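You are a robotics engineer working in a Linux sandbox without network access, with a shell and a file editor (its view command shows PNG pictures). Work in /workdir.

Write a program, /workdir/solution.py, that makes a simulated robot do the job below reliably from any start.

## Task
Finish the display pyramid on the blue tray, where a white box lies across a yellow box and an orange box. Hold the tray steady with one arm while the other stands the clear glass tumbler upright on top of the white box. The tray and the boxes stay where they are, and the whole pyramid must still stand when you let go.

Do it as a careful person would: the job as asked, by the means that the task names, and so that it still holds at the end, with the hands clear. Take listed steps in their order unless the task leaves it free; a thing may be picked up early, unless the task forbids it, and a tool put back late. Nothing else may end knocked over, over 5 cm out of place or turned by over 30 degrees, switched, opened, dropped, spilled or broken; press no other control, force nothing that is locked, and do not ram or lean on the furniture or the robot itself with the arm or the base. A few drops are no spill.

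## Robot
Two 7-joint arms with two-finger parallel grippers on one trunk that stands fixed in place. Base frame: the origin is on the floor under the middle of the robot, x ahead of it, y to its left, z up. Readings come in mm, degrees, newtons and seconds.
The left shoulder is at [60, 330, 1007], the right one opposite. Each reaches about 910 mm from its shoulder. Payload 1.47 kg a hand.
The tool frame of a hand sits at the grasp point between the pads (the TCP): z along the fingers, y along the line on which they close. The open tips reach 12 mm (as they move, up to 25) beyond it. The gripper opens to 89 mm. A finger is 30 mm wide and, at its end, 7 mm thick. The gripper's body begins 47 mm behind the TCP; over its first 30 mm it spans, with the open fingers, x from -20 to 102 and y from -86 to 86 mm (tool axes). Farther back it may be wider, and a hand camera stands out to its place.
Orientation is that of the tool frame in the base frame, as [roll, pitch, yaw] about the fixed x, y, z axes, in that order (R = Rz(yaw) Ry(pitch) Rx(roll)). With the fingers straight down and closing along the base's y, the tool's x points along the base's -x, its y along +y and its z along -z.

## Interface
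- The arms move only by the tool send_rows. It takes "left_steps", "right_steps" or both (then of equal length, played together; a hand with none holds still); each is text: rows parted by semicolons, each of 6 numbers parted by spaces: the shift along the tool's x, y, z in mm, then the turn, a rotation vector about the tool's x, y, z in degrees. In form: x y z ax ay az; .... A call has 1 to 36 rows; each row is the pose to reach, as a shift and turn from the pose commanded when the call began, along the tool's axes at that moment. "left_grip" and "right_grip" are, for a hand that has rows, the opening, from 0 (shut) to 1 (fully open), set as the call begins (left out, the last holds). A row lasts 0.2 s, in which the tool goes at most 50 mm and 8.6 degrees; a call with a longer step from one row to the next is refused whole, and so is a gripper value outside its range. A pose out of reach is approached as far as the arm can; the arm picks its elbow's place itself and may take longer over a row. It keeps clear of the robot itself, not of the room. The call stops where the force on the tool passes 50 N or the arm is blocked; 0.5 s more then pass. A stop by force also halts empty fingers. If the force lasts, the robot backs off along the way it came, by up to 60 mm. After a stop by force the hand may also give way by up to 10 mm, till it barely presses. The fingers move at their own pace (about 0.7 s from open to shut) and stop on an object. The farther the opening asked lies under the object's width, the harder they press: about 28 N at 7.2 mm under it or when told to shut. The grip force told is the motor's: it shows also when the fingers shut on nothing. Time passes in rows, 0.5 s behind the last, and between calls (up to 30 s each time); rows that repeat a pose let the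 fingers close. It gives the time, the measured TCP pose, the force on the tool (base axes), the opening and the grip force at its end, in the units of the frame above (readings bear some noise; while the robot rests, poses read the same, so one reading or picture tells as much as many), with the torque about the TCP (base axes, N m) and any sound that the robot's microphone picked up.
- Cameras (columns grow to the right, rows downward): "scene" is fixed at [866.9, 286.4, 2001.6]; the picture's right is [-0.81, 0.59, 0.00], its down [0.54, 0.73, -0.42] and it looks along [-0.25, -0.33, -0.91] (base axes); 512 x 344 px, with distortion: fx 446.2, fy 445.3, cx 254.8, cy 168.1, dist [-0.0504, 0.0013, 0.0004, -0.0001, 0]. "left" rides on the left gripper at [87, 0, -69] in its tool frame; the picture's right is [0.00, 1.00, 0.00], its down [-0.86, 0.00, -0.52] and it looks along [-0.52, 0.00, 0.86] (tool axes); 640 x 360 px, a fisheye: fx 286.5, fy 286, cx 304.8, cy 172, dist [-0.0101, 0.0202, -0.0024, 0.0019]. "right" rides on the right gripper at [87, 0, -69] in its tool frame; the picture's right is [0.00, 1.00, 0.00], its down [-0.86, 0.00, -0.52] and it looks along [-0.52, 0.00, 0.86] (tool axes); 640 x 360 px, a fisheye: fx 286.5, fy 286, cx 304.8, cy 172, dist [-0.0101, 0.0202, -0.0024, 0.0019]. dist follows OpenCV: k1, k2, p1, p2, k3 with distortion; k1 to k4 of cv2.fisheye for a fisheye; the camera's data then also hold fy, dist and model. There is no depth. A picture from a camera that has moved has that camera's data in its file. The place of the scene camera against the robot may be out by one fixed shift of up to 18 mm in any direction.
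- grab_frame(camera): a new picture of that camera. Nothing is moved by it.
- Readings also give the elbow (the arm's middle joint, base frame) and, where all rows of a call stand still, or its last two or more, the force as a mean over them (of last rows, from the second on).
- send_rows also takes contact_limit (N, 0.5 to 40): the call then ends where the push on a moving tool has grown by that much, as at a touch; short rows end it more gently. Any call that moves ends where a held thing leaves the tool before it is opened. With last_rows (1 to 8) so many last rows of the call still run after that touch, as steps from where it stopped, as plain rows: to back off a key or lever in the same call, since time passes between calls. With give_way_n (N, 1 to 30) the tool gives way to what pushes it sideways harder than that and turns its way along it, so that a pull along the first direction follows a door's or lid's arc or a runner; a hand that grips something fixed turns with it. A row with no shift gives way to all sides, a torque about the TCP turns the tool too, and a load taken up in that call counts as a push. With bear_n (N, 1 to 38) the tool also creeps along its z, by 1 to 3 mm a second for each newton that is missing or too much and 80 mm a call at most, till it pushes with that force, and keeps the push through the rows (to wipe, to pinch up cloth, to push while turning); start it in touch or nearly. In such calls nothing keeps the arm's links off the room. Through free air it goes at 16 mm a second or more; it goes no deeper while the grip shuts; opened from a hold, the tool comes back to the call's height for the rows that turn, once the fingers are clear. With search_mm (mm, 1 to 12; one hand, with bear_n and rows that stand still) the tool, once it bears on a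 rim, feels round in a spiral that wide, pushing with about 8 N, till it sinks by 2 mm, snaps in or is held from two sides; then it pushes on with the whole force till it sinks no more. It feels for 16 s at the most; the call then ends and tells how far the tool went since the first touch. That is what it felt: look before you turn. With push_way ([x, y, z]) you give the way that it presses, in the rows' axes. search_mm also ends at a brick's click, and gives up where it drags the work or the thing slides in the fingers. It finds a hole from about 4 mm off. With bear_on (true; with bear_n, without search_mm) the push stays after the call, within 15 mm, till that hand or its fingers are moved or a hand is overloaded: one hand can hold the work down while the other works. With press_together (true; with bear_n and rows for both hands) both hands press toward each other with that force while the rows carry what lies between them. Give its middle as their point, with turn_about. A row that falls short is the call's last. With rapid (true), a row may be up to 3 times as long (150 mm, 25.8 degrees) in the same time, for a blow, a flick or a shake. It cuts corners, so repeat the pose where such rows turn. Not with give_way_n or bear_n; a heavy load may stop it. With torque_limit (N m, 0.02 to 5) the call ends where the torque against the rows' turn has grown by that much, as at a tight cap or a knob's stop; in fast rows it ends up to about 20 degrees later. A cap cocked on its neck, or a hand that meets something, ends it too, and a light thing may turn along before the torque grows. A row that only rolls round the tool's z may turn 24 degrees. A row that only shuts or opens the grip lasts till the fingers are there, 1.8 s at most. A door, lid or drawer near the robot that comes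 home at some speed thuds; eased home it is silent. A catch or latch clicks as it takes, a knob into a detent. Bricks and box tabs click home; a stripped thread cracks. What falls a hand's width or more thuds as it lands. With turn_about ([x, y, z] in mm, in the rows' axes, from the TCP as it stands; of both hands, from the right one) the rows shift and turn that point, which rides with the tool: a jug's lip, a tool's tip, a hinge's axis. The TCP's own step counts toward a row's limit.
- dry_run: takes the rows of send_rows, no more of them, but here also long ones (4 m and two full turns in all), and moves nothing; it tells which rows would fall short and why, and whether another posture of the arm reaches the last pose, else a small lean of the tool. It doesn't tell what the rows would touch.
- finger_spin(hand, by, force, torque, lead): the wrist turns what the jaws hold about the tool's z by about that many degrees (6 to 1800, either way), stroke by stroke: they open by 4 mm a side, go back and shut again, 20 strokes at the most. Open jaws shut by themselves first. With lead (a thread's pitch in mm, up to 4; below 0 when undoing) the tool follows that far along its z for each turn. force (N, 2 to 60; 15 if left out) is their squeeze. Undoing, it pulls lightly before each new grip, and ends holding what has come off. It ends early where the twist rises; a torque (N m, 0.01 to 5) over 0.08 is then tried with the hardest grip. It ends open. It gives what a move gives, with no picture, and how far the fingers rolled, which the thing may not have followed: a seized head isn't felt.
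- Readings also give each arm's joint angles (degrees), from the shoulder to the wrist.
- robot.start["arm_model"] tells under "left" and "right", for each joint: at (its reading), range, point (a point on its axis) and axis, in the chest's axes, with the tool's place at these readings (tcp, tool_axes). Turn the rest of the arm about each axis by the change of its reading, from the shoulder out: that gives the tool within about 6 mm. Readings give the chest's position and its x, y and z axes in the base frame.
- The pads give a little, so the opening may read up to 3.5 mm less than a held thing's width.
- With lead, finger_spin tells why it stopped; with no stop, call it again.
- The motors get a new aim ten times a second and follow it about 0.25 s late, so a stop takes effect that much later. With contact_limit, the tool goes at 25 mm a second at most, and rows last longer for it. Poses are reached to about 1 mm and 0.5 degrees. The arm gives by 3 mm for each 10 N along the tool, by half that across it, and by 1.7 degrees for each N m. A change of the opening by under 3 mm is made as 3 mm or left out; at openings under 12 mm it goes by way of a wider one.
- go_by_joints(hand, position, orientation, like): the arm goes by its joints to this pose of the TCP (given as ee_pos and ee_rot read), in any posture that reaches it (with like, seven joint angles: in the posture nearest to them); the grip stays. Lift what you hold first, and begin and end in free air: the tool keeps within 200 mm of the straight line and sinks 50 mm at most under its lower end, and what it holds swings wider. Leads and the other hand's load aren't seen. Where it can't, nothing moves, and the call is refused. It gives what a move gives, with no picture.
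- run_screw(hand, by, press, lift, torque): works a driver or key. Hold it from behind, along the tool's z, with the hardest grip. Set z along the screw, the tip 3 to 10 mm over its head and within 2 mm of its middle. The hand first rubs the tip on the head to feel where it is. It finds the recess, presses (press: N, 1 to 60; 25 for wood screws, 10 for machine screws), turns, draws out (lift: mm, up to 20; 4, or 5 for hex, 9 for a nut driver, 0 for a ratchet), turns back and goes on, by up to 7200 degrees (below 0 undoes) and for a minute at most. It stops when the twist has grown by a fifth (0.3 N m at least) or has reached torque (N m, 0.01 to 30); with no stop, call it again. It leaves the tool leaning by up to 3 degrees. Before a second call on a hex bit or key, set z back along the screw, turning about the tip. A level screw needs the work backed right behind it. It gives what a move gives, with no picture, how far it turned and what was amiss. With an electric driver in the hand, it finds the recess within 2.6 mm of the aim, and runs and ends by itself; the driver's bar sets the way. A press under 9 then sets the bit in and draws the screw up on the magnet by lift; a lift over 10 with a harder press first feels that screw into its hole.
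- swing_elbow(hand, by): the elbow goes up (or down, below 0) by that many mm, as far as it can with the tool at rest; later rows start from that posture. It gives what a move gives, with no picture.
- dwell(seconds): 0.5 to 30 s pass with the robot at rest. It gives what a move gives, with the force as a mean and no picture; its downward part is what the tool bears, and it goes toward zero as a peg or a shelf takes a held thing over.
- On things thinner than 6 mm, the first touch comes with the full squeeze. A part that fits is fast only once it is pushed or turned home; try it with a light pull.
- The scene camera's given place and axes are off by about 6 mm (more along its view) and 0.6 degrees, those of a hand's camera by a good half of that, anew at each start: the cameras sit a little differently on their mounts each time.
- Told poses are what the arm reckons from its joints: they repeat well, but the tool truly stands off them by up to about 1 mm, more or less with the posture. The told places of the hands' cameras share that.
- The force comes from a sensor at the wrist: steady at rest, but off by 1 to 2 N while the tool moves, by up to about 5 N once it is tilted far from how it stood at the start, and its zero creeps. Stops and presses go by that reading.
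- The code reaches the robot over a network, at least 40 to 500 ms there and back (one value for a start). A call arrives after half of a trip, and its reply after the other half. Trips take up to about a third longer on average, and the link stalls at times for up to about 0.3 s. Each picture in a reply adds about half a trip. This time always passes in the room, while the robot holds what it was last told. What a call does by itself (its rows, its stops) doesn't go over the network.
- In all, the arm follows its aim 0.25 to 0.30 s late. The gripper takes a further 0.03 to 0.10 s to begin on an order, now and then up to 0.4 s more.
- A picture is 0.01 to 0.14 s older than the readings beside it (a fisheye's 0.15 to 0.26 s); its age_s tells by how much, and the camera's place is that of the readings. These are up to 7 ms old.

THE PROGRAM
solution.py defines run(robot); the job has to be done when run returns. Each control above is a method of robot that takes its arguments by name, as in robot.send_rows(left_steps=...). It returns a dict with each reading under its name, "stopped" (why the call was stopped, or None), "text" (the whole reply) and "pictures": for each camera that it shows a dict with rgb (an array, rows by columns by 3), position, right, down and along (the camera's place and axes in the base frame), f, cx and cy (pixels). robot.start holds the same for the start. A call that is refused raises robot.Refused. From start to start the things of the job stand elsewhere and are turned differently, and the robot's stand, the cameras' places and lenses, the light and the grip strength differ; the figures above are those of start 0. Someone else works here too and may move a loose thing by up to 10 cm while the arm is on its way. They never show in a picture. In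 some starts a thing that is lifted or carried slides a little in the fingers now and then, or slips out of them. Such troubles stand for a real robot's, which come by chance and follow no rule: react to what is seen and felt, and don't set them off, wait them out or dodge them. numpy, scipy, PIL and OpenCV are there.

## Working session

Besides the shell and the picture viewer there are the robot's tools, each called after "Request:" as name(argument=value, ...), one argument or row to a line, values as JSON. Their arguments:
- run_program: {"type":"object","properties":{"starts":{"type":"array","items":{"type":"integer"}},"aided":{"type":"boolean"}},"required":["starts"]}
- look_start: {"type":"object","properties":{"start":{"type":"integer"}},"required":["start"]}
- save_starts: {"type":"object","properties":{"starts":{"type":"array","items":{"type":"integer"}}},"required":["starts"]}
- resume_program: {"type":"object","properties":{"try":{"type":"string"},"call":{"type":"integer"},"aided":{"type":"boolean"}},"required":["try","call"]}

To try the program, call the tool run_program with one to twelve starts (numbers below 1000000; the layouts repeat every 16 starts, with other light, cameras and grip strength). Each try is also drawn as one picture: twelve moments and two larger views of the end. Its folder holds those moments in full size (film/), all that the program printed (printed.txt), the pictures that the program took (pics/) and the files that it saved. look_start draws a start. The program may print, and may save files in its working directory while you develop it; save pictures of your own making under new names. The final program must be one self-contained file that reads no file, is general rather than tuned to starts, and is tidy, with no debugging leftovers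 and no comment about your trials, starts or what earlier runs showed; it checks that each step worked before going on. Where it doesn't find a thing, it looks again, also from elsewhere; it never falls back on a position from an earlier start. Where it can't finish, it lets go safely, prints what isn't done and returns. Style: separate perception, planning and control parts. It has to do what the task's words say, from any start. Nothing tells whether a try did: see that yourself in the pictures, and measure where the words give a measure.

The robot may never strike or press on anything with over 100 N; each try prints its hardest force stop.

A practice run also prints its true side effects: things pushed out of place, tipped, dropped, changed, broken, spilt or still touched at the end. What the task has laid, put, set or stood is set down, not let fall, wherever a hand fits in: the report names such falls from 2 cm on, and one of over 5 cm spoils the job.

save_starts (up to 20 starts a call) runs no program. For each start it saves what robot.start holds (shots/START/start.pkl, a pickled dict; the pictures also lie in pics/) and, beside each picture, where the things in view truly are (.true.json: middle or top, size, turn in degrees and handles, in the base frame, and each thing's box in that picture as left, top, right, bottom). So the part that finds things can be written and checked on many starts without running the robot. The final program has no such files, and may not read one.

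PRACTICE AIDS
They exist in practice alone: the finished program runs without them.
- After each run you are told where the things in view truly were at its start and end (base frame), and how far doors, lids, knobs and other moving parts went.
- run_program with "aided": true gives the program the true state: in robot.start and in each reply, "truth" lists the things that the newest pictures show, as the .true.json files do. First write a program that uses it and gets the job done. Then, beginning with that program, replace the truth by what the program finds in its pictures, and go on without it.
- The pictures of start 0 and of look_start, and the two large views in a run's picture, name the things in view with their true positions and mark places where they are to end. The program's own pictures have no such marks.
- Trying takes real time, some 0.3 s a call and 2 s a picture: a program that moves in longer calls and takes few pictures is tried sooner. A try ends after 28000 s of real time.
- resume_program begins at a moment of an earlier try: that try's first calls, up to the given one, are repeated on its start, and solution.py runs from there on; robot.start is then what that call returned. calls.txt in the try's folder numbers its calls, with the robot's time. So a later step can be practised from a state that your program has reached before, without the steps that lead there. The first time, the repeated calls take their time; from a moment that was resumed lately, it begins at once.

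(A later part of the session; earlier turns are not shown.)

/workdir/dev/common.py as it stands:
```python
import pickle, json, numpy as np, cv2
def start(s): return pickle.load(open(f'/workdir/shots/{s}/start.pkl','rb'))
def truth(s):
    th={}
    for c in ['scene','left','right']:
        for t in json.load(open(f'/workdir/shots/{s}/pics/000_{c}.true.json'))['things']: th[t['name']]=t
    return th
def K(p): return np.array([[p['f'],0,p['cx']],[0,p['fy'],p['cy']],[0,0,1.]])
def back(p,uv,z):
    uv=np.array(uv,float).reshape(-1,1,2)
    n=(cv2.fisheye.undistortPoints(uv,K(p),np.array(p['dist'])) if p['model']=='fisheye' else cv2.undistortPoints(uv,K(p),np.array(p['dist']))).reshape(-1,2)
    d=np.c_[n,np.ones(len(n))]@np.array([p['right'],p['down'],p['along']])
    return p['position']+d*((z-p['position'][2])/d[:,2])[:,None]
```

View /workdir/dev/sheet1.png

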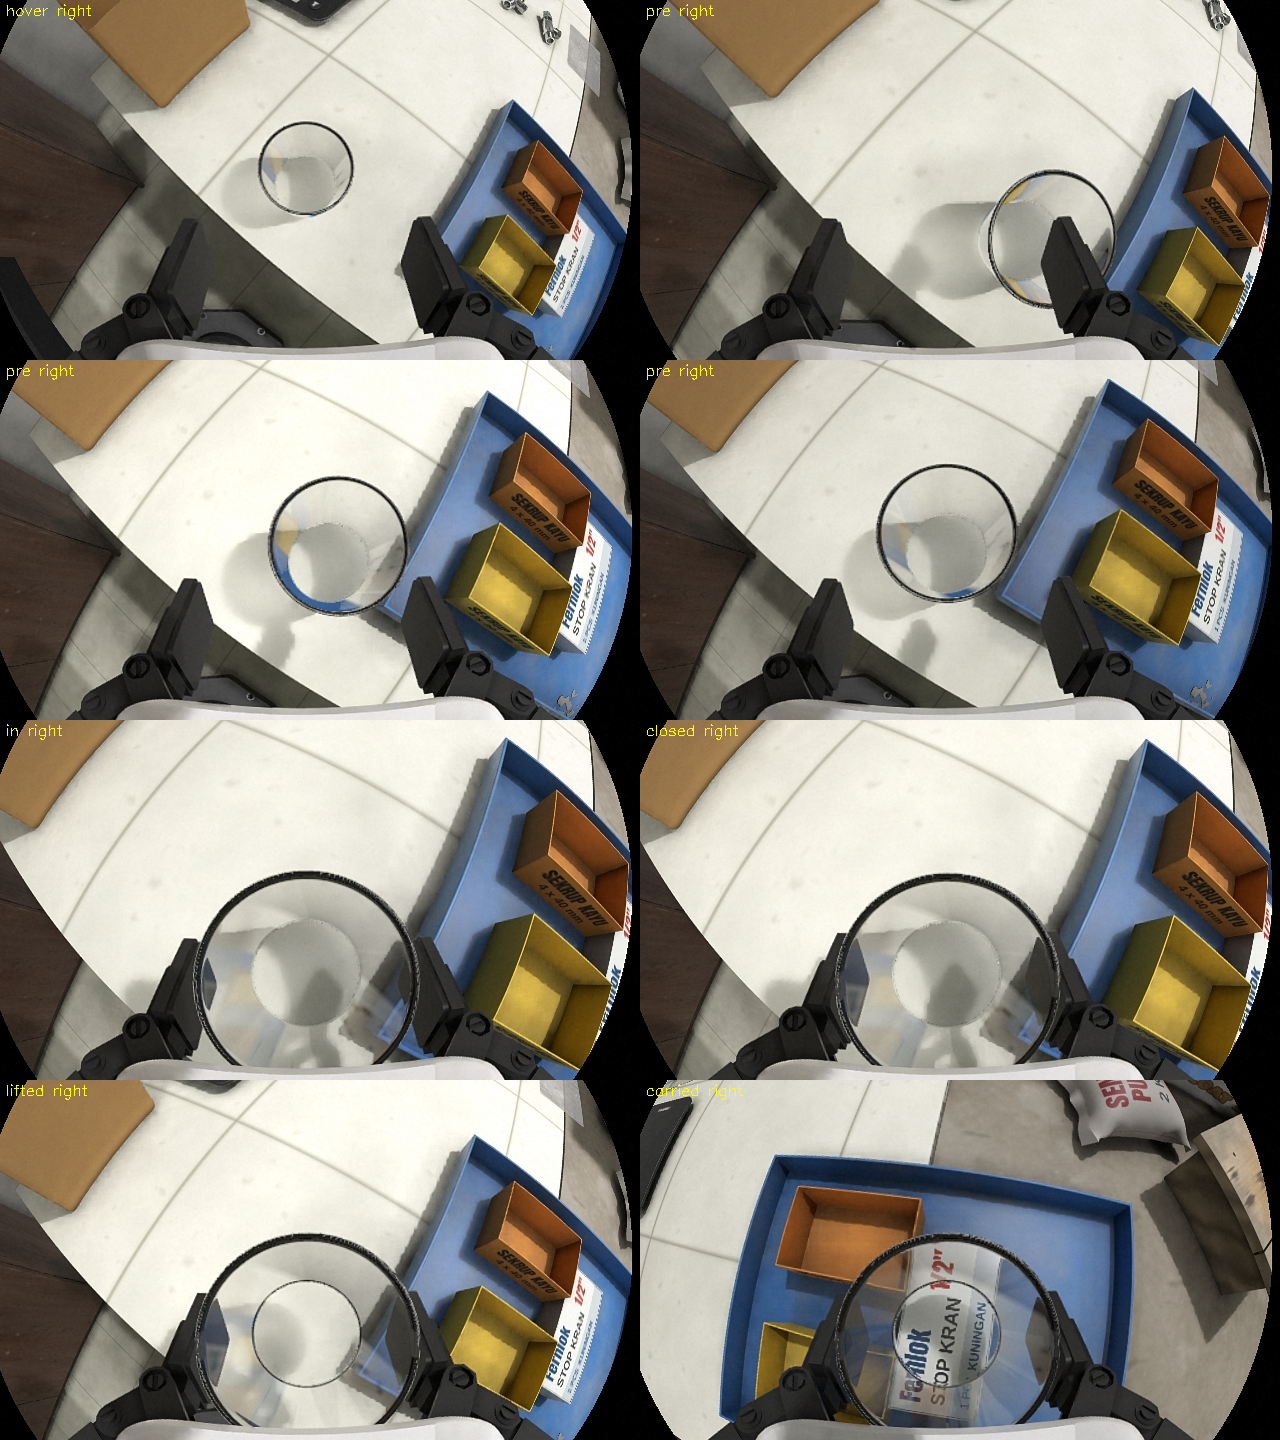

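View /workdir/dev/sheet.png

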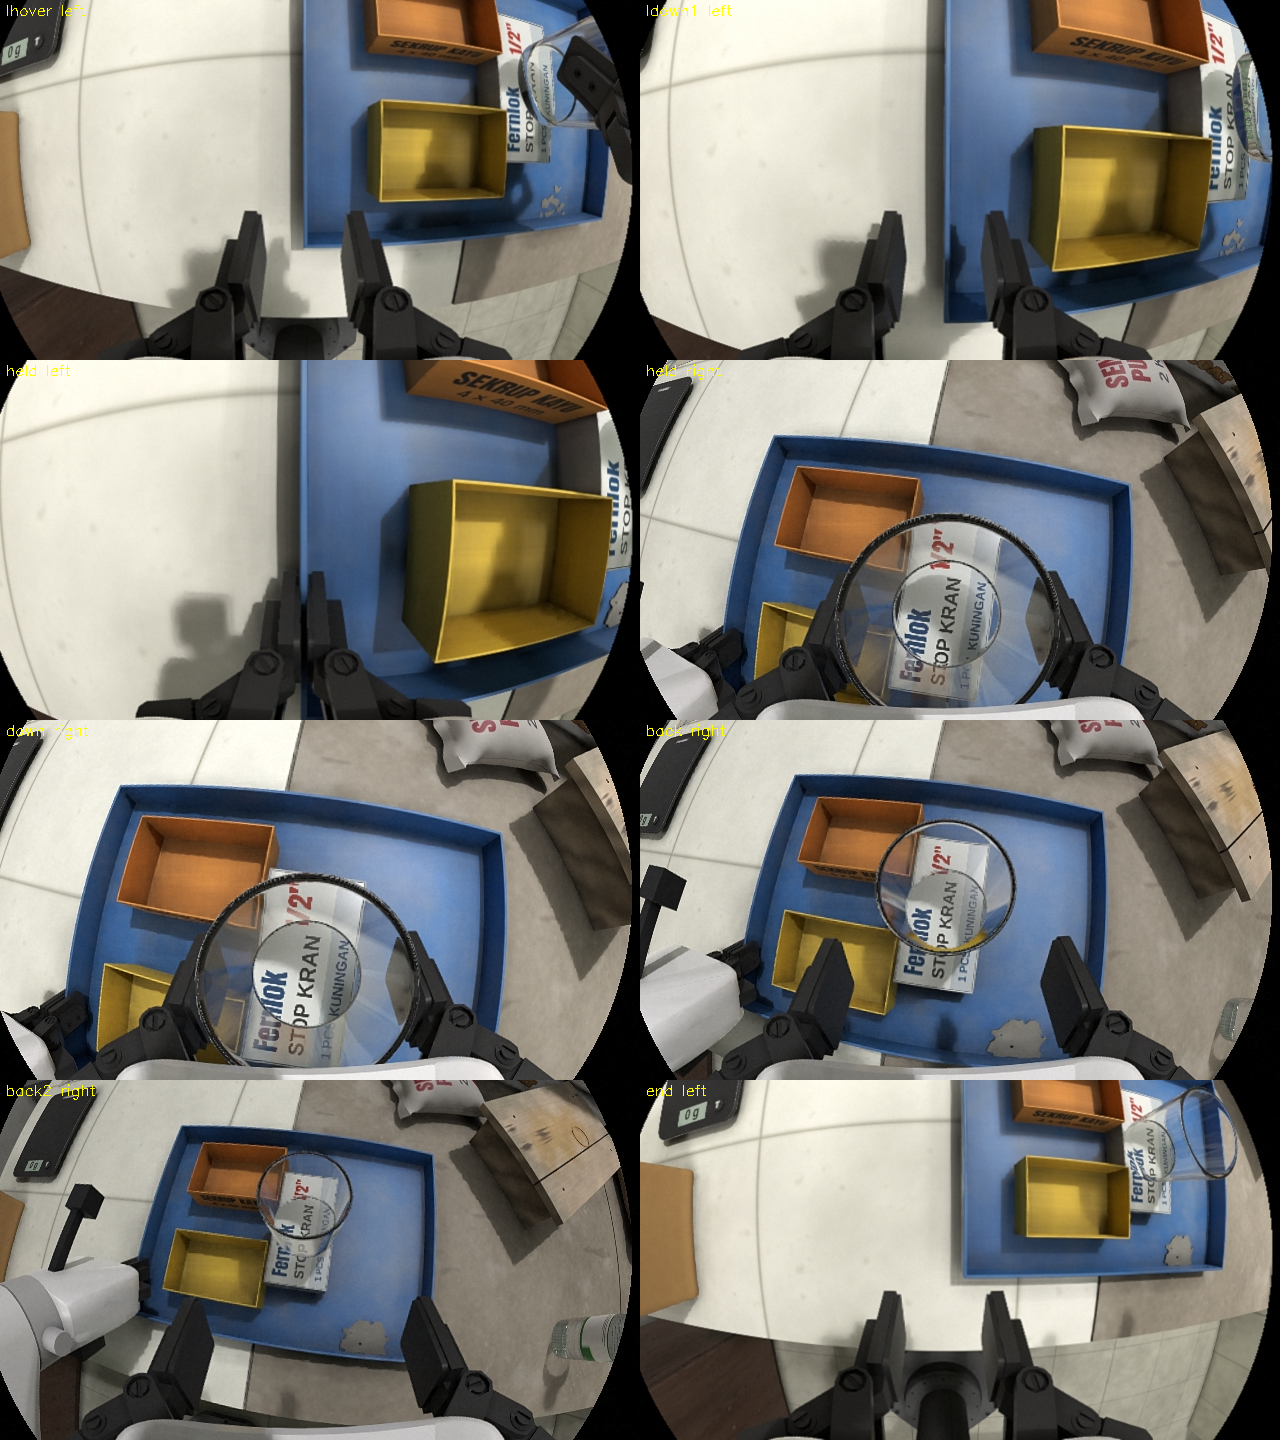

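```bash
cd /workdir; grep -E "^(hover|pre|overtray)" runs/004_start0/printed.txt runs/004_start12/printed.txt | cut -c1-150; cat > dev/perc.py <<'EOF'
from dataclasses import dataclass

import cv2
import numpy as np
from scipy.ndimage import gaussian_filter1d, map_coordinates
from scipy.optimize import least_squares
from scipy.spatial.transform import Rotation

UP = np.array([0.0, 0.0, 1.0])

# Sizes of the things of the job, in mm.
TRAY_SIZE = np.array([360.0, 270.0])
TRAY_HEIGHT = 35.0
TRAY_WALL = 3.0
LID_SIZE = np.array([135.0, 68.0])
LID_HEIGHT = 39.0
GLASS_HEIGHT = 92.0
RIM_RADIUS = 38.0
FOOT_RADIUS = 34.0


def level(angle):
    """The level unit vector at this angle from the base's x axis."""
    return np.array([np.cos(angle), np.sin(angle), 0.0])


def gap(a, b):
    """Level distance between two points."""
    return float(np.hypot(a[0] - b[0], a[1] - b[1]))


# --------------------------------------------------------------------------
# Perception
# --------------------------------------------------------------------------

class View:
    """A picture with its camera model."""

    def __init__(self, picture):
        self.rgb = np.asarray(picture["rgb"], np.float32)
        self.eye = np.array(picture["position"], float)
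        self.axes = np.array([picture[k] for k in ("right", "down", "along")], float)
        self.focal = np.array([picture["f"], picture.get("fy", picture["f"])], float)
        self.centre = np.array([picture["cx"], picture["cy"]], float)
        self.fisheye = picture.get("model") == "fisheye"
        self.dist = np.array(picture.get("dist", np.zeros(5)), float)
        self.log_grey = np.log(self.rgb.mean(axis=2) + 20.0)

    def project(self, points):
        """Pixels of base-frame points; far outside the picture for those out of view."""
        local = (points - self.eye) @ self.axes.T
        radius = np.hypot(local[..., 0], local[..., 1]) + 1e-9
        angle = np.arctan2(radius, local[..., 2])
        if self.fisheye:
            bent = angle * np.polyval([*self.dist[3::-1], 1.0], angle ** 2)
        else:
            slope = np.tan(np.minimum(angle, 1.0))
            bent = slope * np.polyval([*self.dist[[4, 1, 0]], 1.0], slope ** 2)
        pixels = local[..., :2] * (bent / radius)[..., None] * self.focal + self.centre
        return np.where((angle < 1.1)[..., None], pixels, -1e3)

    def rays(self, pixels):
        """Directions in the base frame of the rays through these pixels."""
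        matrix = np.array([[self.focal[0], 0, self.centre[0]], [0, self.focal[1], self.centre[1]], [0, 0, 1]])
        undistort = cv2.fisheye.undistortPoints if self.fisheye else cv2.undistortPoints
        flat = undistort(np.asarray(pixels, float).reshape(-1, 1, 2), matrix, self.dist).reshape(-1, 2)
        return np.c_[flat, np.ones(len(flat))] @ self.axes

    def at_height(self, points, height):
        """Where the lines of sight through these points meet a level plane."""
        rays = points - self.eye
        return self.eye + rays * ((height - self.eye[2]) / rays[..., 2])[..., None]

    def sample(self, image, points):
        """Values of a one-channel image at base-frame points, NaN out of view."""
        pixels = self.project(points)
        return map_coordinates(image, [pixels[..., 1], pixels[..., 0]], order=1, cval=np.nan)

    def blueness(self):
        red, green, blue = np.moveaxis(cv2.GaussianBlur(self.rgb, (0, 0), 0.7), 2, 0)
        return (blue - red) / (blue + red + 30.0)

    def whiteness(self):
        return np.log(cv2.GaussianBlur(self.rgb, (0, 0), 0.7).min(axis=2) + 20.0)


@dataclass
class Rectangle:
    """A level rectangle: the tray's rim or the white box's lid."""
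    centre: np.ndarray
    yaw: float
    size: np.ndarray
    support: float = 0.0

    def sides(self):
        """For each side its middle, its outward normal and its length."""
        for k in range(4):
            normal = level(self.yaw + k * np.pi / 2)
            yield self.centre + normal * self.size[k % 2] / 2, normal, self.size[1 - k % 2]

    def outside(self, points):
        """How far points lie beyond the outline, seen from above (below 0 within it)."""
        return np.max([(points - middle) @ normal for middle, normal, _ in self.sides()], axis=0)


@dataclass
class Ring:
    """A level circle of the glass, and the share of it that shows as a dark line."""
    centre: np.ndarray
    support: float


def level_grid(centre, half_width, step):
    offsets = np.arange(-half_width, half_width + step / 2, step)
    x, y = np.meshgrid(offsets, offsets, indexing="ij")
    return centre + np.stack([x, y, np.zeros_like(x)], axis=-1)


def profile_peaks(response, offsets):
    """Place (between samples) and height of the highest peak in each row."""
    response = np.nan_to_num(response, nan=0.0)
    rows = np.arange(len(response))
    best = np.argmax(response[:, 1:-1], axis=1) + 1
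    before, peak, after = (response[rows, best + k] for k in (-1, 0, 1))
    between = np.clip(0.5 * (before - after) / np.minimum(before - 2 * peak + after, -1e-9), -1, 1)
    return offsets[best] + between * (offsets[1] - offsets[0]), peak


def fit_rectangle(view, evidence, guess, widths, min_step, depth=0.0, free_height=False):
    """Pulls a rectangle onto the edges where the evidence falls off outwards.

    With depth it is the top of a block, whose outline is its lower edge on the sides that face the camera.
    """
    shape = guess
    for width in widths:
        offsets = np.linspace(-width, width, 41)
        points, side_of, drops = [], [], []
        for k, (middle, normal, length) in enumerate(shape.sides()):
            drop = depth if (view.eye - middle) @ normal > 0 else 0.0
            line = middle - drop * UP + np.linspace(-0.45, 0.45, 30)[:, None] * length * np.cross(UP, normal)
            profiles = view.sample(evidence, line[:, None] + offsets[:, None] * normal)
            blur = max(width / 10, 0.4 * np.linalg.norm(middle - view.eye) / view.focal[0])
            fall = -gaussian_filter1d(profiles, blur / (width / 20), axis=1, order=1, mode="nearest") * blur / (width / 20)
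            place, strength = profile_peaks(fall, offsets)
            seen = strength > min_step
            points.append((line + place[:, None] * normal)[seen])
            side_of += [k] * seen.sum()
            drops += [drop] * seen.sum()
        points, side_of, drops = np.vstack(points), np.array(side_of, int), np.array(drops)
        if len(points) < 20:
            return None

        def moved(change, base=shape):
            return Rectangle(base.centre + change[:3] * [1, 1, free_height], base.yaw + change[3] / 100, base.size)

        def misfit(change):
            trial = moved(change)
            middles, normals, _ = (np.array(column) for column in zip(*trial.sides()))
            hits = view.at_height(points, trial.centre[2] - drops)
            return np.r_[np.sum((hits - middles[side_of]) * normals[side_of], axis=1), 0.01 * change]

        fit = least_squares(misfit, np.zeros(4), loss="cauchy", f_scale=width / 6)
        shape = moved(fit.x)
        shape.support = np.sum(np.abs(fit.fun[:-4]) < widths[-1] / 2.5) / 120
    return shape


def find_tray(view):
    """The tray's rim, from the largest blue patch. Its apparent size gives its height."""
    evidence = view.blueness()
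    mask = (evidence - np.median(evidence) > 0.17).astype(np.uint8)
    mask = cv2.morphologyEx(mask, cv2.MORPH_OPEN, np.ones((3, 3), np.uint8))
    patches = cv2.findContours(mask, cv2.RETR_EXTERNAL, cv2.CHAIN_APPROX_NONE)[0]
    if not patches:
        return None
    rays = view.rays(max(patches, key=cv2.contourArea))
    rays = rays[rays[:, 2] < -0.2]
    if len(rays) < 100:
        return None
    middle, sides, turn = cv2.minAreaRect((1000 * rays[:, :2] / -rays[:, 2:]).astype(np.float32))
    scale = np.sqrt(np.prod(TRAY_SIZE) / max(np.prod(sides), 1.0))
    guess = Rectangle(view.eye + scale * np.array([*middle, -1000.0]),
                      np.radians(turn + (90 if sides[1] > sides[0] else 0)), TRAY_SIZE)
    pixel = np.linalg.norm(guess.centre - view.eye) / view.focal[0]
    tray = fit_rectangle(view, evidence, guess, (40, 20, 10, max(4.0, 3 * pixel)), 0.02, TRAY_HEIGHT, True)
    return tray if tray and tray.support > 0.55 else None


def track_tray(view, tray):
    """The tray's rim near its last place, where only a part of it may show."""
    found = fit_rectangle(view, view.blueness(), tray, (16, 8, 4), 0.02, TRAY_HEIGHT)
    return found if found and found.support > 0.35 else None


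def find_lid(view, tray):
    """The white box's top: the oblong on the tray that is whitest against its surroundings."""
    evidence = view.whiteness()
    step = 2.0
    grid = level_grid(tray.centre + (LID_HEIGHT - TRAY_HEIGHT) * UP, 230, step)
    plan = view.sample(evidence, grid)
    known = np.isfinite(plan) & (tray.outside(grid) < -8)
    if not known.any():
        return None
    plan = np.where(known, np.clip(plan - np.median(plan[known]), 0, 0.7), 0).astype(np.float32)
    kernel_grid = level_grid(np.zeros(3), 90, step)
    best_score, guess = -np.inf, None
    for yaw in tray.yaw + np.radians(np.arange(0, 180, 6)):
        beyond = Rectangle(np.zeros(3), yaw, LID_SIZE).outside(kernel_grid)
        inner, band = beyond < 0, (beyond > 0) & (beyond < 12)
        score = cv2.filter2D(plan, -1, (inner / inner.sum() - band / band.sum()).astype(np.float32))
        if score.max() > best_score:
            best_score = score.max()
            guess = Rectangle(grid[np.unravel_index(np.argmax(score), score.shape)], yaw, LID_SIZE)
    if best_score < 0.12:
        return None
    lid = fit_rectangle(view, evidence, guess, (8, 4, 3), 0.04)
    return lid if lid and lid.support > 0.4 else None


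def ring_scale(view, centre):
    """Distance beside a dark line of the glass at which the picture is bright again."""
    return max(3.0, 2.2 * np.linalg.norm(centre - view.eye) / view.focal[0])


def fit_ring(view, guess, radius, widths, free_height=False):
    """Pulls a level circle onto a thin dark line. With free_height its apparent size gives its height."""
    centre = np.array(guess, float)
    spokes = np.array([level(a) for a in np.linspace(0, 2 * np.pi, 90, endpoint=False)])
    for width in widths:
        side = ring_scale(view, centre)
        step = side / 10
        offsets = np.arange(-width - side, width + side + step / 2, step)
        profiles = view.sample(view.log_grey, centre + spokes[:, None] * (radius + offsets[:, None]))
        profiles = gaussian_filter1d(profiles, 2.0, axis=1, mode="nearest")
        depth = np.minimum(profiles[:, :-20], profiles[:, 20:]) - profiles[:, 10:-10]
        place, strength = profile_peaks(depth, offsets[10:-10])
        points = (centre + spokes * (radius + place[:, None]))[strength > 0.05]
        if len(points) < 15:
            return None

        def misfit(change, base=centre):
            trial = base + change * [1, 1, free_height]
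            return np.r_[np.linalg.norm(view.at_height(points, trial[2]) - trial, axis=1) - radius, 0.01 * change]

        fit = least_squares(misfit, np.zeros(3), loss="cauchy", f_scale=max(width / 6, side / 8))
        centre = centre + fit.x * [1, 1, free_height]
    return Ring(centre, np.sum(np.abs(fit.fun[:-3]) < side / 3) / len(spokes))


def search_ring(view, around, reach, radius=RIM_RADIUS, count=4):
    """The best matches for a thin dark circle in the level plane through `around`, best first."""
    side = ring_scale(view, around)
    step = side / 3
    margin = int(np.ceil((radius + side) / step)) + 1
    grid = level_grid(around, reach + margin * step, step)
    plan = cv2.GaussianBlur(view.sample(view.log_grey, grid).astype(np.float32), (0, 0), 0.7)
    size = len(plan) - 2 * margin

    def shifted(offset):
        i, j = np.round(offset[:2] / step).astype(int) + margin
        return plan[i:i + size, j:j + size]

    score = np.zeros((size, size), np.float32)
    for angle in np.linspace(0, 2 * np.pi, 48, endpoint=False):
        inside, on, outside = (shifted(level(angle) * (radius + k * side)) for k in (-1, 0, 1))
        score += np.clip(np.nan_to_num(np.minimum(inside, outside) - on), 0, 0.15)
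    rings = []
    for _ in range(count):
        i, j = np.unravel_index(np.argmax(score), score.shape)
        cv2.circle(score, (int(j), int(i)), int(15 / step), 0.0, -1)
        rings.append(fit_ring(view, grid[i + margin, j + margin], radius, (2 * side, side, side / 2), True))
    return sorted(filter(None, rings), key=lambda ring: -ring.support)
EOF
cat > dev/t1.py <<'EOF'
from common import *
from perc import *
import time
np.set_printoptions(precision=1,suppress=True)
for s in range(16):
    d=start(s); t=truth(s)
    Y=np.array(t['stock tray']['centre'])+[0,0,18]; T=np.array(t['tumbler']['centre'])+[0,0,46]
    out=f'{s:2d}'
    for c in ['scene','right','left']:
        v=View(d['pictures'][c]); tr=find_tray(v)
        out+=f' |{c[0]} '+('None' if tr is None else f'{tr.centre-Y} {tr.support:.2f}')
        t0=time.time(); R=search_ring(v,np.array([650,100,812.]),400)
        if c!='right': out+=' G '+('None' if not R else f'{R[0].centre-T} {[round(float(r.support),2) for r in R[:2]]} {time.time()-t0:.1f}s')
    print(out)
EOF
cd dev; python3 t1.py
```

```text
runs/004_start0/printed.txt:overtray 7.0 [651.1, -235.7, 980.7] F [-0.6, -0.3, -0.6] w 88.9 0.0 T [614.0, 130.0, 766.0] 0 [750.0, -200.0, 737.0]  []
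runs/004_start0/printed.txt:hover 10.3 [559.9, 85.7, 920.9] F [0.3, 1.0, -1.4] w 88.9 0.0 T [614.0, 130.0, 766.0] 0 [750.0, -200.0, 737.0]  []
runs/004_start0/printed.txt:pre 11.9 [575.9, 98.3, 847.2] F [0.2, 0.8, -1.2] w 88.9 0.0 T [622.0, 55.0, 766.0] 0 [750.0, -200.0, 737.0]  []
runs/004_start0/printed.txt:pre 13.5 [580.1, 23.5, 847.3] F [0.4, 1.1, -1.2] w 88.9 0.0 T [625.0, 32.0, 766.0] 0 [750.0, -200.0, 737.0]  []
runs/004_start0/printed.txt:pre 14.9 [583.3, 5.4, 846.7] F [0.1, 0.8, -1.1] w 88.9 0.0 T [625.0, 32.0, 766.0] 0 [750.0, -200.0, 737.0]  []
runs/004_start12/printed.txt:overtray 6.2 [654.7, -149.3, 980.5] F [-1.2, -0.6, 0.0] w 88.8 0.1 T [570.0, 345.0, 766.0] 0 [750.0, -100.0, 737.0]  []
runs/004_start12/printed.txt:hover 10.3 [526.3, 289.2, 921.7] F [-1.3, -0.3, -0.5] w 88.8 0.0 T [570.0, 345.0, 766.0] 0 [750.0, -100.0, 737.0]  []
runs/004_start12/printed.txt:pre 11.8 [539.9, 305.4, 847.4] F [-1.3, -0.2, -0.1] w 88.8 0.0 T [599.0, 294.0, 766.0] 0 [750.0, -100.0, 737.0]  []
runs/004_start12/printed.txt:pre 13.4 [570.9, 249.4, 847.4] F [-1.5, -0.1, -0.4] w 88.8 0.0 T [604.0, 284.0, 766.0] 0 [750.0, -100.0, 737.0]  []
runs/004_start12/printed.txt:pre 14.6 [570.2, 247.0, 847.1] F [-1.2, -0.1, -0.5] w 88.8 0.0 T [604.0, 284.0, 766.0] 0 [750.0, -100.0, 737.0]  []
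 0 |s [ -5.  -25.7 -17.1] 0.92 G [ -5.2 -17.5   7.5] [0.92, 0.31] 0.1s |r [  5.    4.9 -14.8] 0.73 |l [ 12.  -14.8 -13.5] 0.56 G [-2.8 -3.1  2.1] [0.99, 0.28] 0.2s
 1 |s [4.3 9.2 1. ] 0.75 G [ 6.   7.9 17.6] [0.9, 0.39] 0.1s |r [  9.    1.2 -10.4] 0.64 |l None G [-8.4  2.  11.1] [0.94, 0.23] 0.2s
 2 |s [ 18.4  -0.8 -11.7] 0.99 G [20.5 -4.6  9.5] [0.91, 0.4] 0.1s |r [4.5 3.6 2.4] 0.92 |l None G [-7.9 -3.   3.3] [0.89, 0.28] 0.2s
 3 |s [ 5.5 -7.2 -4.8] 1.00 G [ 4.3 -8.7  9.5] [0.92, 0.27] 0.1s |r [ 7.1  2.9 -6.4] 0.76 |l [  5.  -12.2  -9.8] 0.59 G [-12.3  -0.8   8.4] [0.86, 0.26] 0.2s
 4 |s [  3.1  -8.9 -12.8] 0.97 G [  4.3 -14.9   6.3] [0.96, 0.39] 0.1s |r [  6.4  -4.  -12.8] 0.70 |l [10.5 -7.7 -9.3] 0.62 G [-7.9  0.4 11.5] [0.98, 0.22] 0.2s
 5 |s [ -1.5   1.4 -22.1] 0.87 G [ -1.    6.9 -11.8] [0.97, 0.48] 0.1s |r [  9.    0.4 -12.7] 0.78 |l [  6.7 -11.9  -9.4] 0.58 G [-7.6 -0.8  6.1] [0.99, 0.28] 0.2s
 6 |s [-11.  -11.5  -9.8] 0.83 G [-9.2 -6.1  0.2] [0.91, 0.3] 0.1s |r [  8.5   2.7 -14.6] 0.85 |l [ -0.5 -10.3  -6.9] 0.59 G [-11.4  -2.    6.3] [1.0, 0.26] 0.2s
 7 |s [-14.3  -1.8   2.1] 0.98 G [-11.9 -12.4  31.8] [0.91, 0.4] 0.1s |r [-1.1 -0.7 -8.1] 0.60 |l [  5.2 -10.3  -3.1] 0.63 G [-6.8 -2.  12.6] [1.0, 0.26] 0.1s
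 8 |s [-5.   5.3 -2.7] 1.00 G [ 1.8  2.8 15.5] [0.82, 0.27] 0.1s |r [ 6.7 -4.9 -9.6] 0.65 |l None G [-8.4 -0.6  6.2] [0.98, 0.32] 0.2s
 9 |s [  1.8   2.5 -21.2] 1.00 G [ 6.2 -6.5  8.7] [0.93, 0.46] 0.1s |r [ 10.3   2.6 -10.8] 0.63 |l [ 15.4  -9.5 -17.5] 0.74 G [-4.5 -3.8  2.3] [0.89, 0.23] 0.1s
10 |s [-14.7   0.5  -5.8] 0.97 G [-3.7 -4.  22.1] [0.98, 0.34] 0.1s |r [  2.5   1.  -12.6] 0.81 |l [ 6.4 -6.3 -9.8] 0.65 G [-5.3 -2.9  4.5] [0.76, 0.26] 0.2s
11 |s [  9.2   2.6 -17.6] 0.93 G [10.7 -0.5  7.7] [0.87, 0.36] 0.1s |r [10.6  3.5 -3.5] 0.61 |l [ 8.3 -8.3 -7.9] 0.61 G [-6.8 -0.8  5.5] [0.71, 0.27] 0.2s
12 |s [-18.    1.2  -9.1] 0.98 G [ -9.9 -17.   41.1] [0.77, 0.49] 0.1s |r [ 5.9  6.7 -8. ] 0.77 |l None G [-3.8 -8.8  2.7] [0.91, 0.23] 0.1s
13 |s [ -1.9   9.8 -11.1] 1.00 G [ 1.4  2.6 11.9] [0.96, 0.41] 0.1s |r [  8.1  -0.2 -13. ] 0.81 |l None G [-5.8  3.5  3.5] [0.74, 0.24] 0.2s
14 |s [ -8.8 -17.3  -5.3] 0.88 G [ -5.2 -10.4  13.7] [0.9, 0.43] 0.1s |r [ -0.4  -1.1 -12.1] 0.70 |l [ 7.4 -2.  -5.3] 0.72 G [-6.3  0.5 10.7] [0.97, 0.2] 0.2s
15 |s [ 7.3 -2.7 -1.3] 0.97 G [11.1 -6.4 19.4] [0.76, 0.43] 0.1s |r [ 6.2  3.1 -5.7] 0.60 |l None G [-14.8  -4.7   7.4] [0.84, 0.33] 0.2s
```

```bash
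cd /workdir/dev; cat >> common.py <<'EOF'
def steps(run):
    th={}
    last=None
    for tag,r in pickle.load(open(run+'/log.pkl','rb')):
        T=r.get('truth'); T=T['things'] if isinstance(T,dict) else T
        for t in T or []: th[t['name']]=t
        if 'left_ee_pos' in r: last=r
        for c,p in r.get('pictures',{}).items(): yield tag,c,p,dict(th),last
def draw(im,v,pts,col,k):
    for u in v.project(np.array(pts)): cv2.circle(im,(int((u[0]+.5)*k),int((u[1]+.5)*k)),1,col,-1)
def rectpts(r,dz=0):
    return np.vstack([m+np.linspace(-.5,.5,25)[:,None]*l*np.cross([0,0,1],n)+[0,0,dz] for m,n,l in r.sides()])
EOF
cat > t2.py <<'EOF'
from common import *
from perc import *
import glob
np.set_printoptions(precision=1,suppress=True)
for run in sorted(glob.glob('../runs/004*')):
    print(run)
    for tag,c,p,t,r in steps(run):
        if c=='scene' or tag in('start','park','open','held','end'): continue
        v=View(p); Y=np.array(t['stock tray']['centre'])+[0,0,18]; T=np.array(t['tumbler']['centre'])+[0,0,46]; W=np.array(t['valve box']['centre'])+[0,0,18]
        out=f' {tag:8s}{c[0]}'
        if tag=='overtray':
            tr=find_tray(v); out+=f' tray {tr.centre-Y} {np.degrees(tr.yaw):.1f} {tr.support:.2f}'; tr0=tr
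            im=cv2.resize(p['rgb'][...,::-1],None,fx=3,fy=3,interpolation=cv2.INTER_CUBIC)
            draw(im,v,rectpts(tr),(0,0,255),3); draw(im,v,rectpts(Rectangle(Y,np.pi/2,TRAY_SIZE)),(0,255,0),3)
        if tag in('overtray','carried','back2','lhover','ldown1','down'):
            tr=track_tray(v,tr0); out+=' trk '+('None' if tr is None else f'{tr.centre-Y} {tr.support:.2f}')
            if c=='right':
                l=find_lid(v,tr or tr0); out+=' lid '+('None' if l is None else f'{l.centre-W} {np.degrees(l.yaw):.1f} {l.support:.2f}')
                if tag=='overtray': draw(im,v,rectpts(l),(0,0,255),3); cv2.imwrite('z.png',im[100:900,350:1400])
        if c=='right' and tag!='overtray':
            R=search_ring(v,T,30,count=2); out+=f' G {R[0].centre-T} {R[0].support:.2f}' if R else ' G None'
        print(out)
EOF
python3 t2.py
```

```text
../runs/004_start0
 overtrayr tray [ 4.8 -1.1 -9.8] 90.5 0.72 trk [ 4.8 -1.1 -9.8] 0.72 lid [ 4.2 -0.8 -9.8] 180.5 0.61
 hover   r G [ 3.5 -0.1 -3.7] 1.00
 pre     r G [ 3.6  5.3 -5.5] 0.68
 pre     r G [ 3.5 -0.7 -6.3] 0.96
 pre     r G [ 2.7 -0.5 -5.8] 0.94
 in      r G [ 2.6 -0.6 -6.5] 0.80
 closed  r G [ 2.8 -0.5 -6.9] 0.68
 lifted  r G [ 3.3 -0.9 -6.9] 0.66
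 carried r trk [ 4.5 -0.8 -9.8] 0.51 lid [ 78.4 -71.9  -9.8] 90.3 0.52 G [-0.3 -2.5  1.4] 0.43
 lhover  l trk [-5.6  2.2 -9.8] 0.42
 ldown1  l trk [-9.   0.9 -9.8] 0.36
 down    r trk [ 4.6  0.4 -9.8] 0.42 lid [ 76.5 -68.4  -9.8] 90.2 0.53 G [ 2.5 -1.9 -6.5] 0.57
 back    r G [ 4.1 -0.9 -5.9] 0.89
 back2   r trk [ 5.2 -0.6 -9.8] 0.69 lid [ 5.1 -1.1 -9.8] 179.6 0.67 G [ 1.  -0.8 -1.5] 0.62
../runs/004_start12
 overtrayr tray [ 3.4 -3.9 -6.5] 90.0 0.81 trk [ 3.4 -3.9 -6.5] 0.81 lid [ 2.6 -4.  -6.5] 180.1 0.73
 hover   r G [ 4.  -2.   0.9] 1.00
 pre     r G [0.4 5.2 0.1] 0.78
 pre     r G [ 5.1 -2.  -0.7] 1.00
 pre     r G [ 5.1 -2.3 -0.8] 0.97
 in      r G [ 4.9 -2.4 -1.1] 0.69
 closed  r G [ 4.2 -2.3 -0.6] 0.56
 lifted  r G [ 4.8 -2.9 -1.3] 1.00
 carried r trk [ 3.8 -2.5 -6.5] 0.47 lid [ 0.5 -4.2 -6.5] 179.9 0.47 G None
 lhover  l trk [-1.9  5.5 -6.5] 0.50
 ldown1  l trk None
 down    r trk [ 5.9 -0.7 -6.5] 0.41 lid None G None
 back    r G None
 back2   r trk [ 4.3 -4.  -6.5] 0.64 lid [ 3.7 -5.4 -6.5] 180.0 0.53 G [  5.8 -18.2   4.8] 0.32
../runs/004_start4
 overtrayr tray [ 0.5  3.5 -5.4] 89.8 0.77 trk [ 0.5  3.5 -5.4] 0.78 lid [ 0.1  2.5 -5.4] 180.2 0.62
 hover   r G [ 0.3  2.4 -0.5] 1.00
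 pre     r G [ 1.2  2.1 -0.7] 0.99
 in      r G [ 0.8  1.9 -0.2] 0.64
 closed  r G [0.6 2.3 0. ] 0.62
 lifted  r G [0.9 1.9 0.4] 0.64
 carried r trk [ 2.4  5.1 -5.4] 0.44 lid [ 75.  -68.6  -5.4] 89.8 0.51 G [1.3 1.3 0.2] 0.53
 lhover  l trk [-6.3  0.4 -5.4] 0.42
 ldown1  l trk None
 down    r trk [ 3.7  6.  -5.4] 0.40 lid [ 73.8 -65.8  -5.4] 89.7 0.53 G [1.3 1.5 0.1] 0.54
 back    r G [ 1.7  1.3 -0.8] 0.82
 back2   r trk [ 1.8  4.3 -5.4] 0.68 lid [ 1.8  2.7 -5.4] 179.3 0.50 G [-0.6  1.   2. ] 0.63
../runs/004_start8
 overtrayr tray [-0.2  3.6 -6.8] 89.7 0.80 trk [-0.2  3.6 -6.8] 0.80 lid [-0.4  2.9 -6.8] 179.9 0.64
 hover   r G [-0.8  2.7 -1.4] 0.90
 pre     r G [-0.2  3.2 -2.2] 0.93
 in      r G [-1.   3.6 -0.9] 0.70
 closed  r G [-0.5  3.4 -1.2] 0.56
 lifted  r G [-0.   3.  -1.3] 0.52
 carried r trk [ 1.6  6.7 -6.8] 0.47 lid [ 74.9 -67.3  -6.8] 89.7 0.53 G [ 0.9  2.7 -1.1] 0.59
 lhover  l trk [-2.   0.6 -6.8] 0.43
 ldown1  l trk [-5.  -0.9 -6.8] 0.37
 down    r trk [ 2.   6.8 -6.8] 0.41 lid [ 73.9 -66.1  -6.8] 89.7 0.52 G [ 1.   2.6 -1. ] 0.57
 back    r G [ 1.7  2.8 -2.2] 0.81
 back2   r trk [ 0.8  4.4 -6.8] 0.68 lid [ 1.1  3.  -6.8] 179.1 0.62 G [-1.3  2.5  0.4] 0.56
```

View /workdir/dev/z.png

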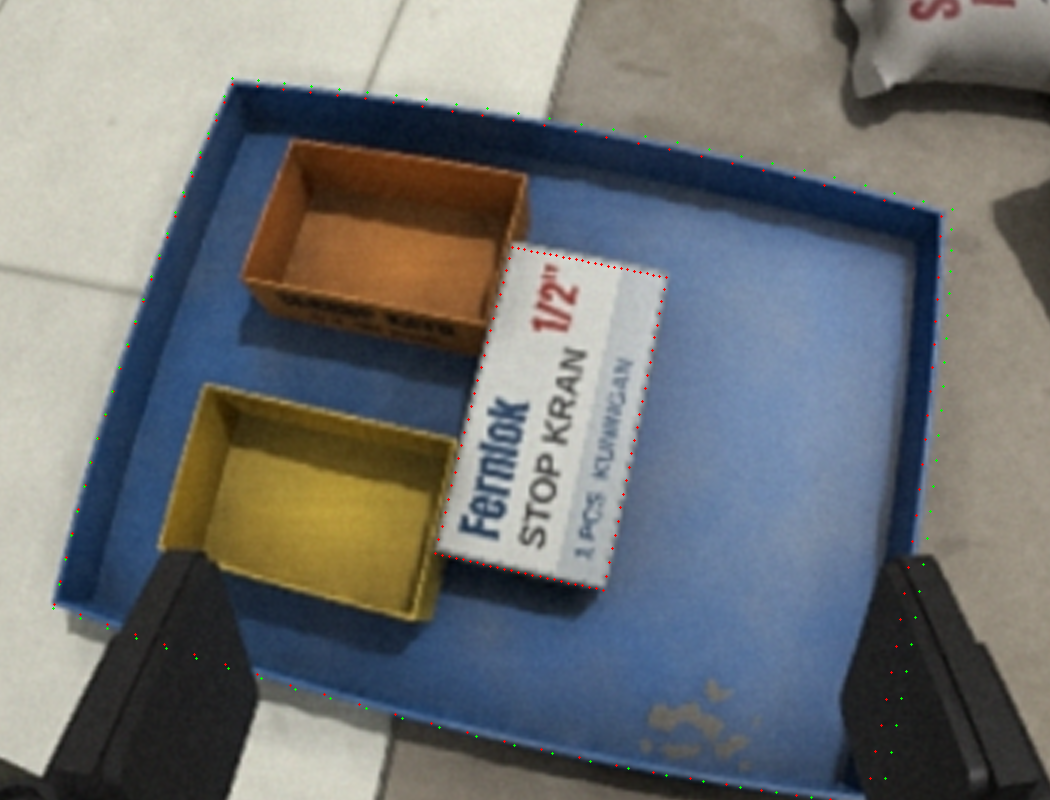

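```bash
cd /workdir/dev; cat > t3.py <<'EOF'
from common import *
from perc import *
import glob
tiles=[]
for run in sorted(glob.glob('../runs/004*'))[:3]:
    S=[(tag,p,r) for tag,c,p,t,r in steps(run) if c=='right' and tag in('start','overtray','hover')]
    mx=np.max([p['rgb'] for _,p,_ in S],axis=0)
    tag,p,r=S[2]; v=View(p)
    R=Rotation.from_euler('xyz',r['right_ee_rot'],degrees=True).as_matrix(); P=np.array(r['right_ee_pos'])
    print(R.T@(v.eye-P), r['right_width'])
    k=5
    im=cv2.resize((255*(mx[...,::-1]/255.)**0.6).astype(np.uint8),None,fx=k,fy=k,interpolation=cv2.INTER_CUBIC)
    for sg in(-1,1):
        w=r['right_width']/2
        c=np.array([[15,w,12],[15,w+7,12],[-15,w+7,12],[-15,w,12],[15,w,12],[15,w,-25],[15,w+7,-25],[15,w+7,12],[15,w,12],[-15,w,12],[-15,w,-25]])*[1,sg,1]
        pts=np.vstack([np.linspace(a,b,15) for a,b in zip(c[:-1],c[1:])])
        draw(im,v,P+pts@R.T,(0,0,255),k)
    a=v.project(P+np.array([0,-50,0])@R.T).astype(int); b=v.project(P+np.array([0,50,0])@R.T).astype(int)
    tiles.append(np.vstack([im[(q[1]-65)*k:(q[1]+55)*k,(q[0]-45)*k:(q[0]+45)*k] for q in(a,b)]))
cv2.imwrite('z.png',np.hstack(tiles))
EOF
python3 t3.py
```

```text
[ 87.21401068   1.32517365 -69.75478662] 88.9
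[ 87.45258768   0.15236283 -69.72920259] 88.8
[ 87.07210651   0.74446748 -69.8231626 ] 88.7
```

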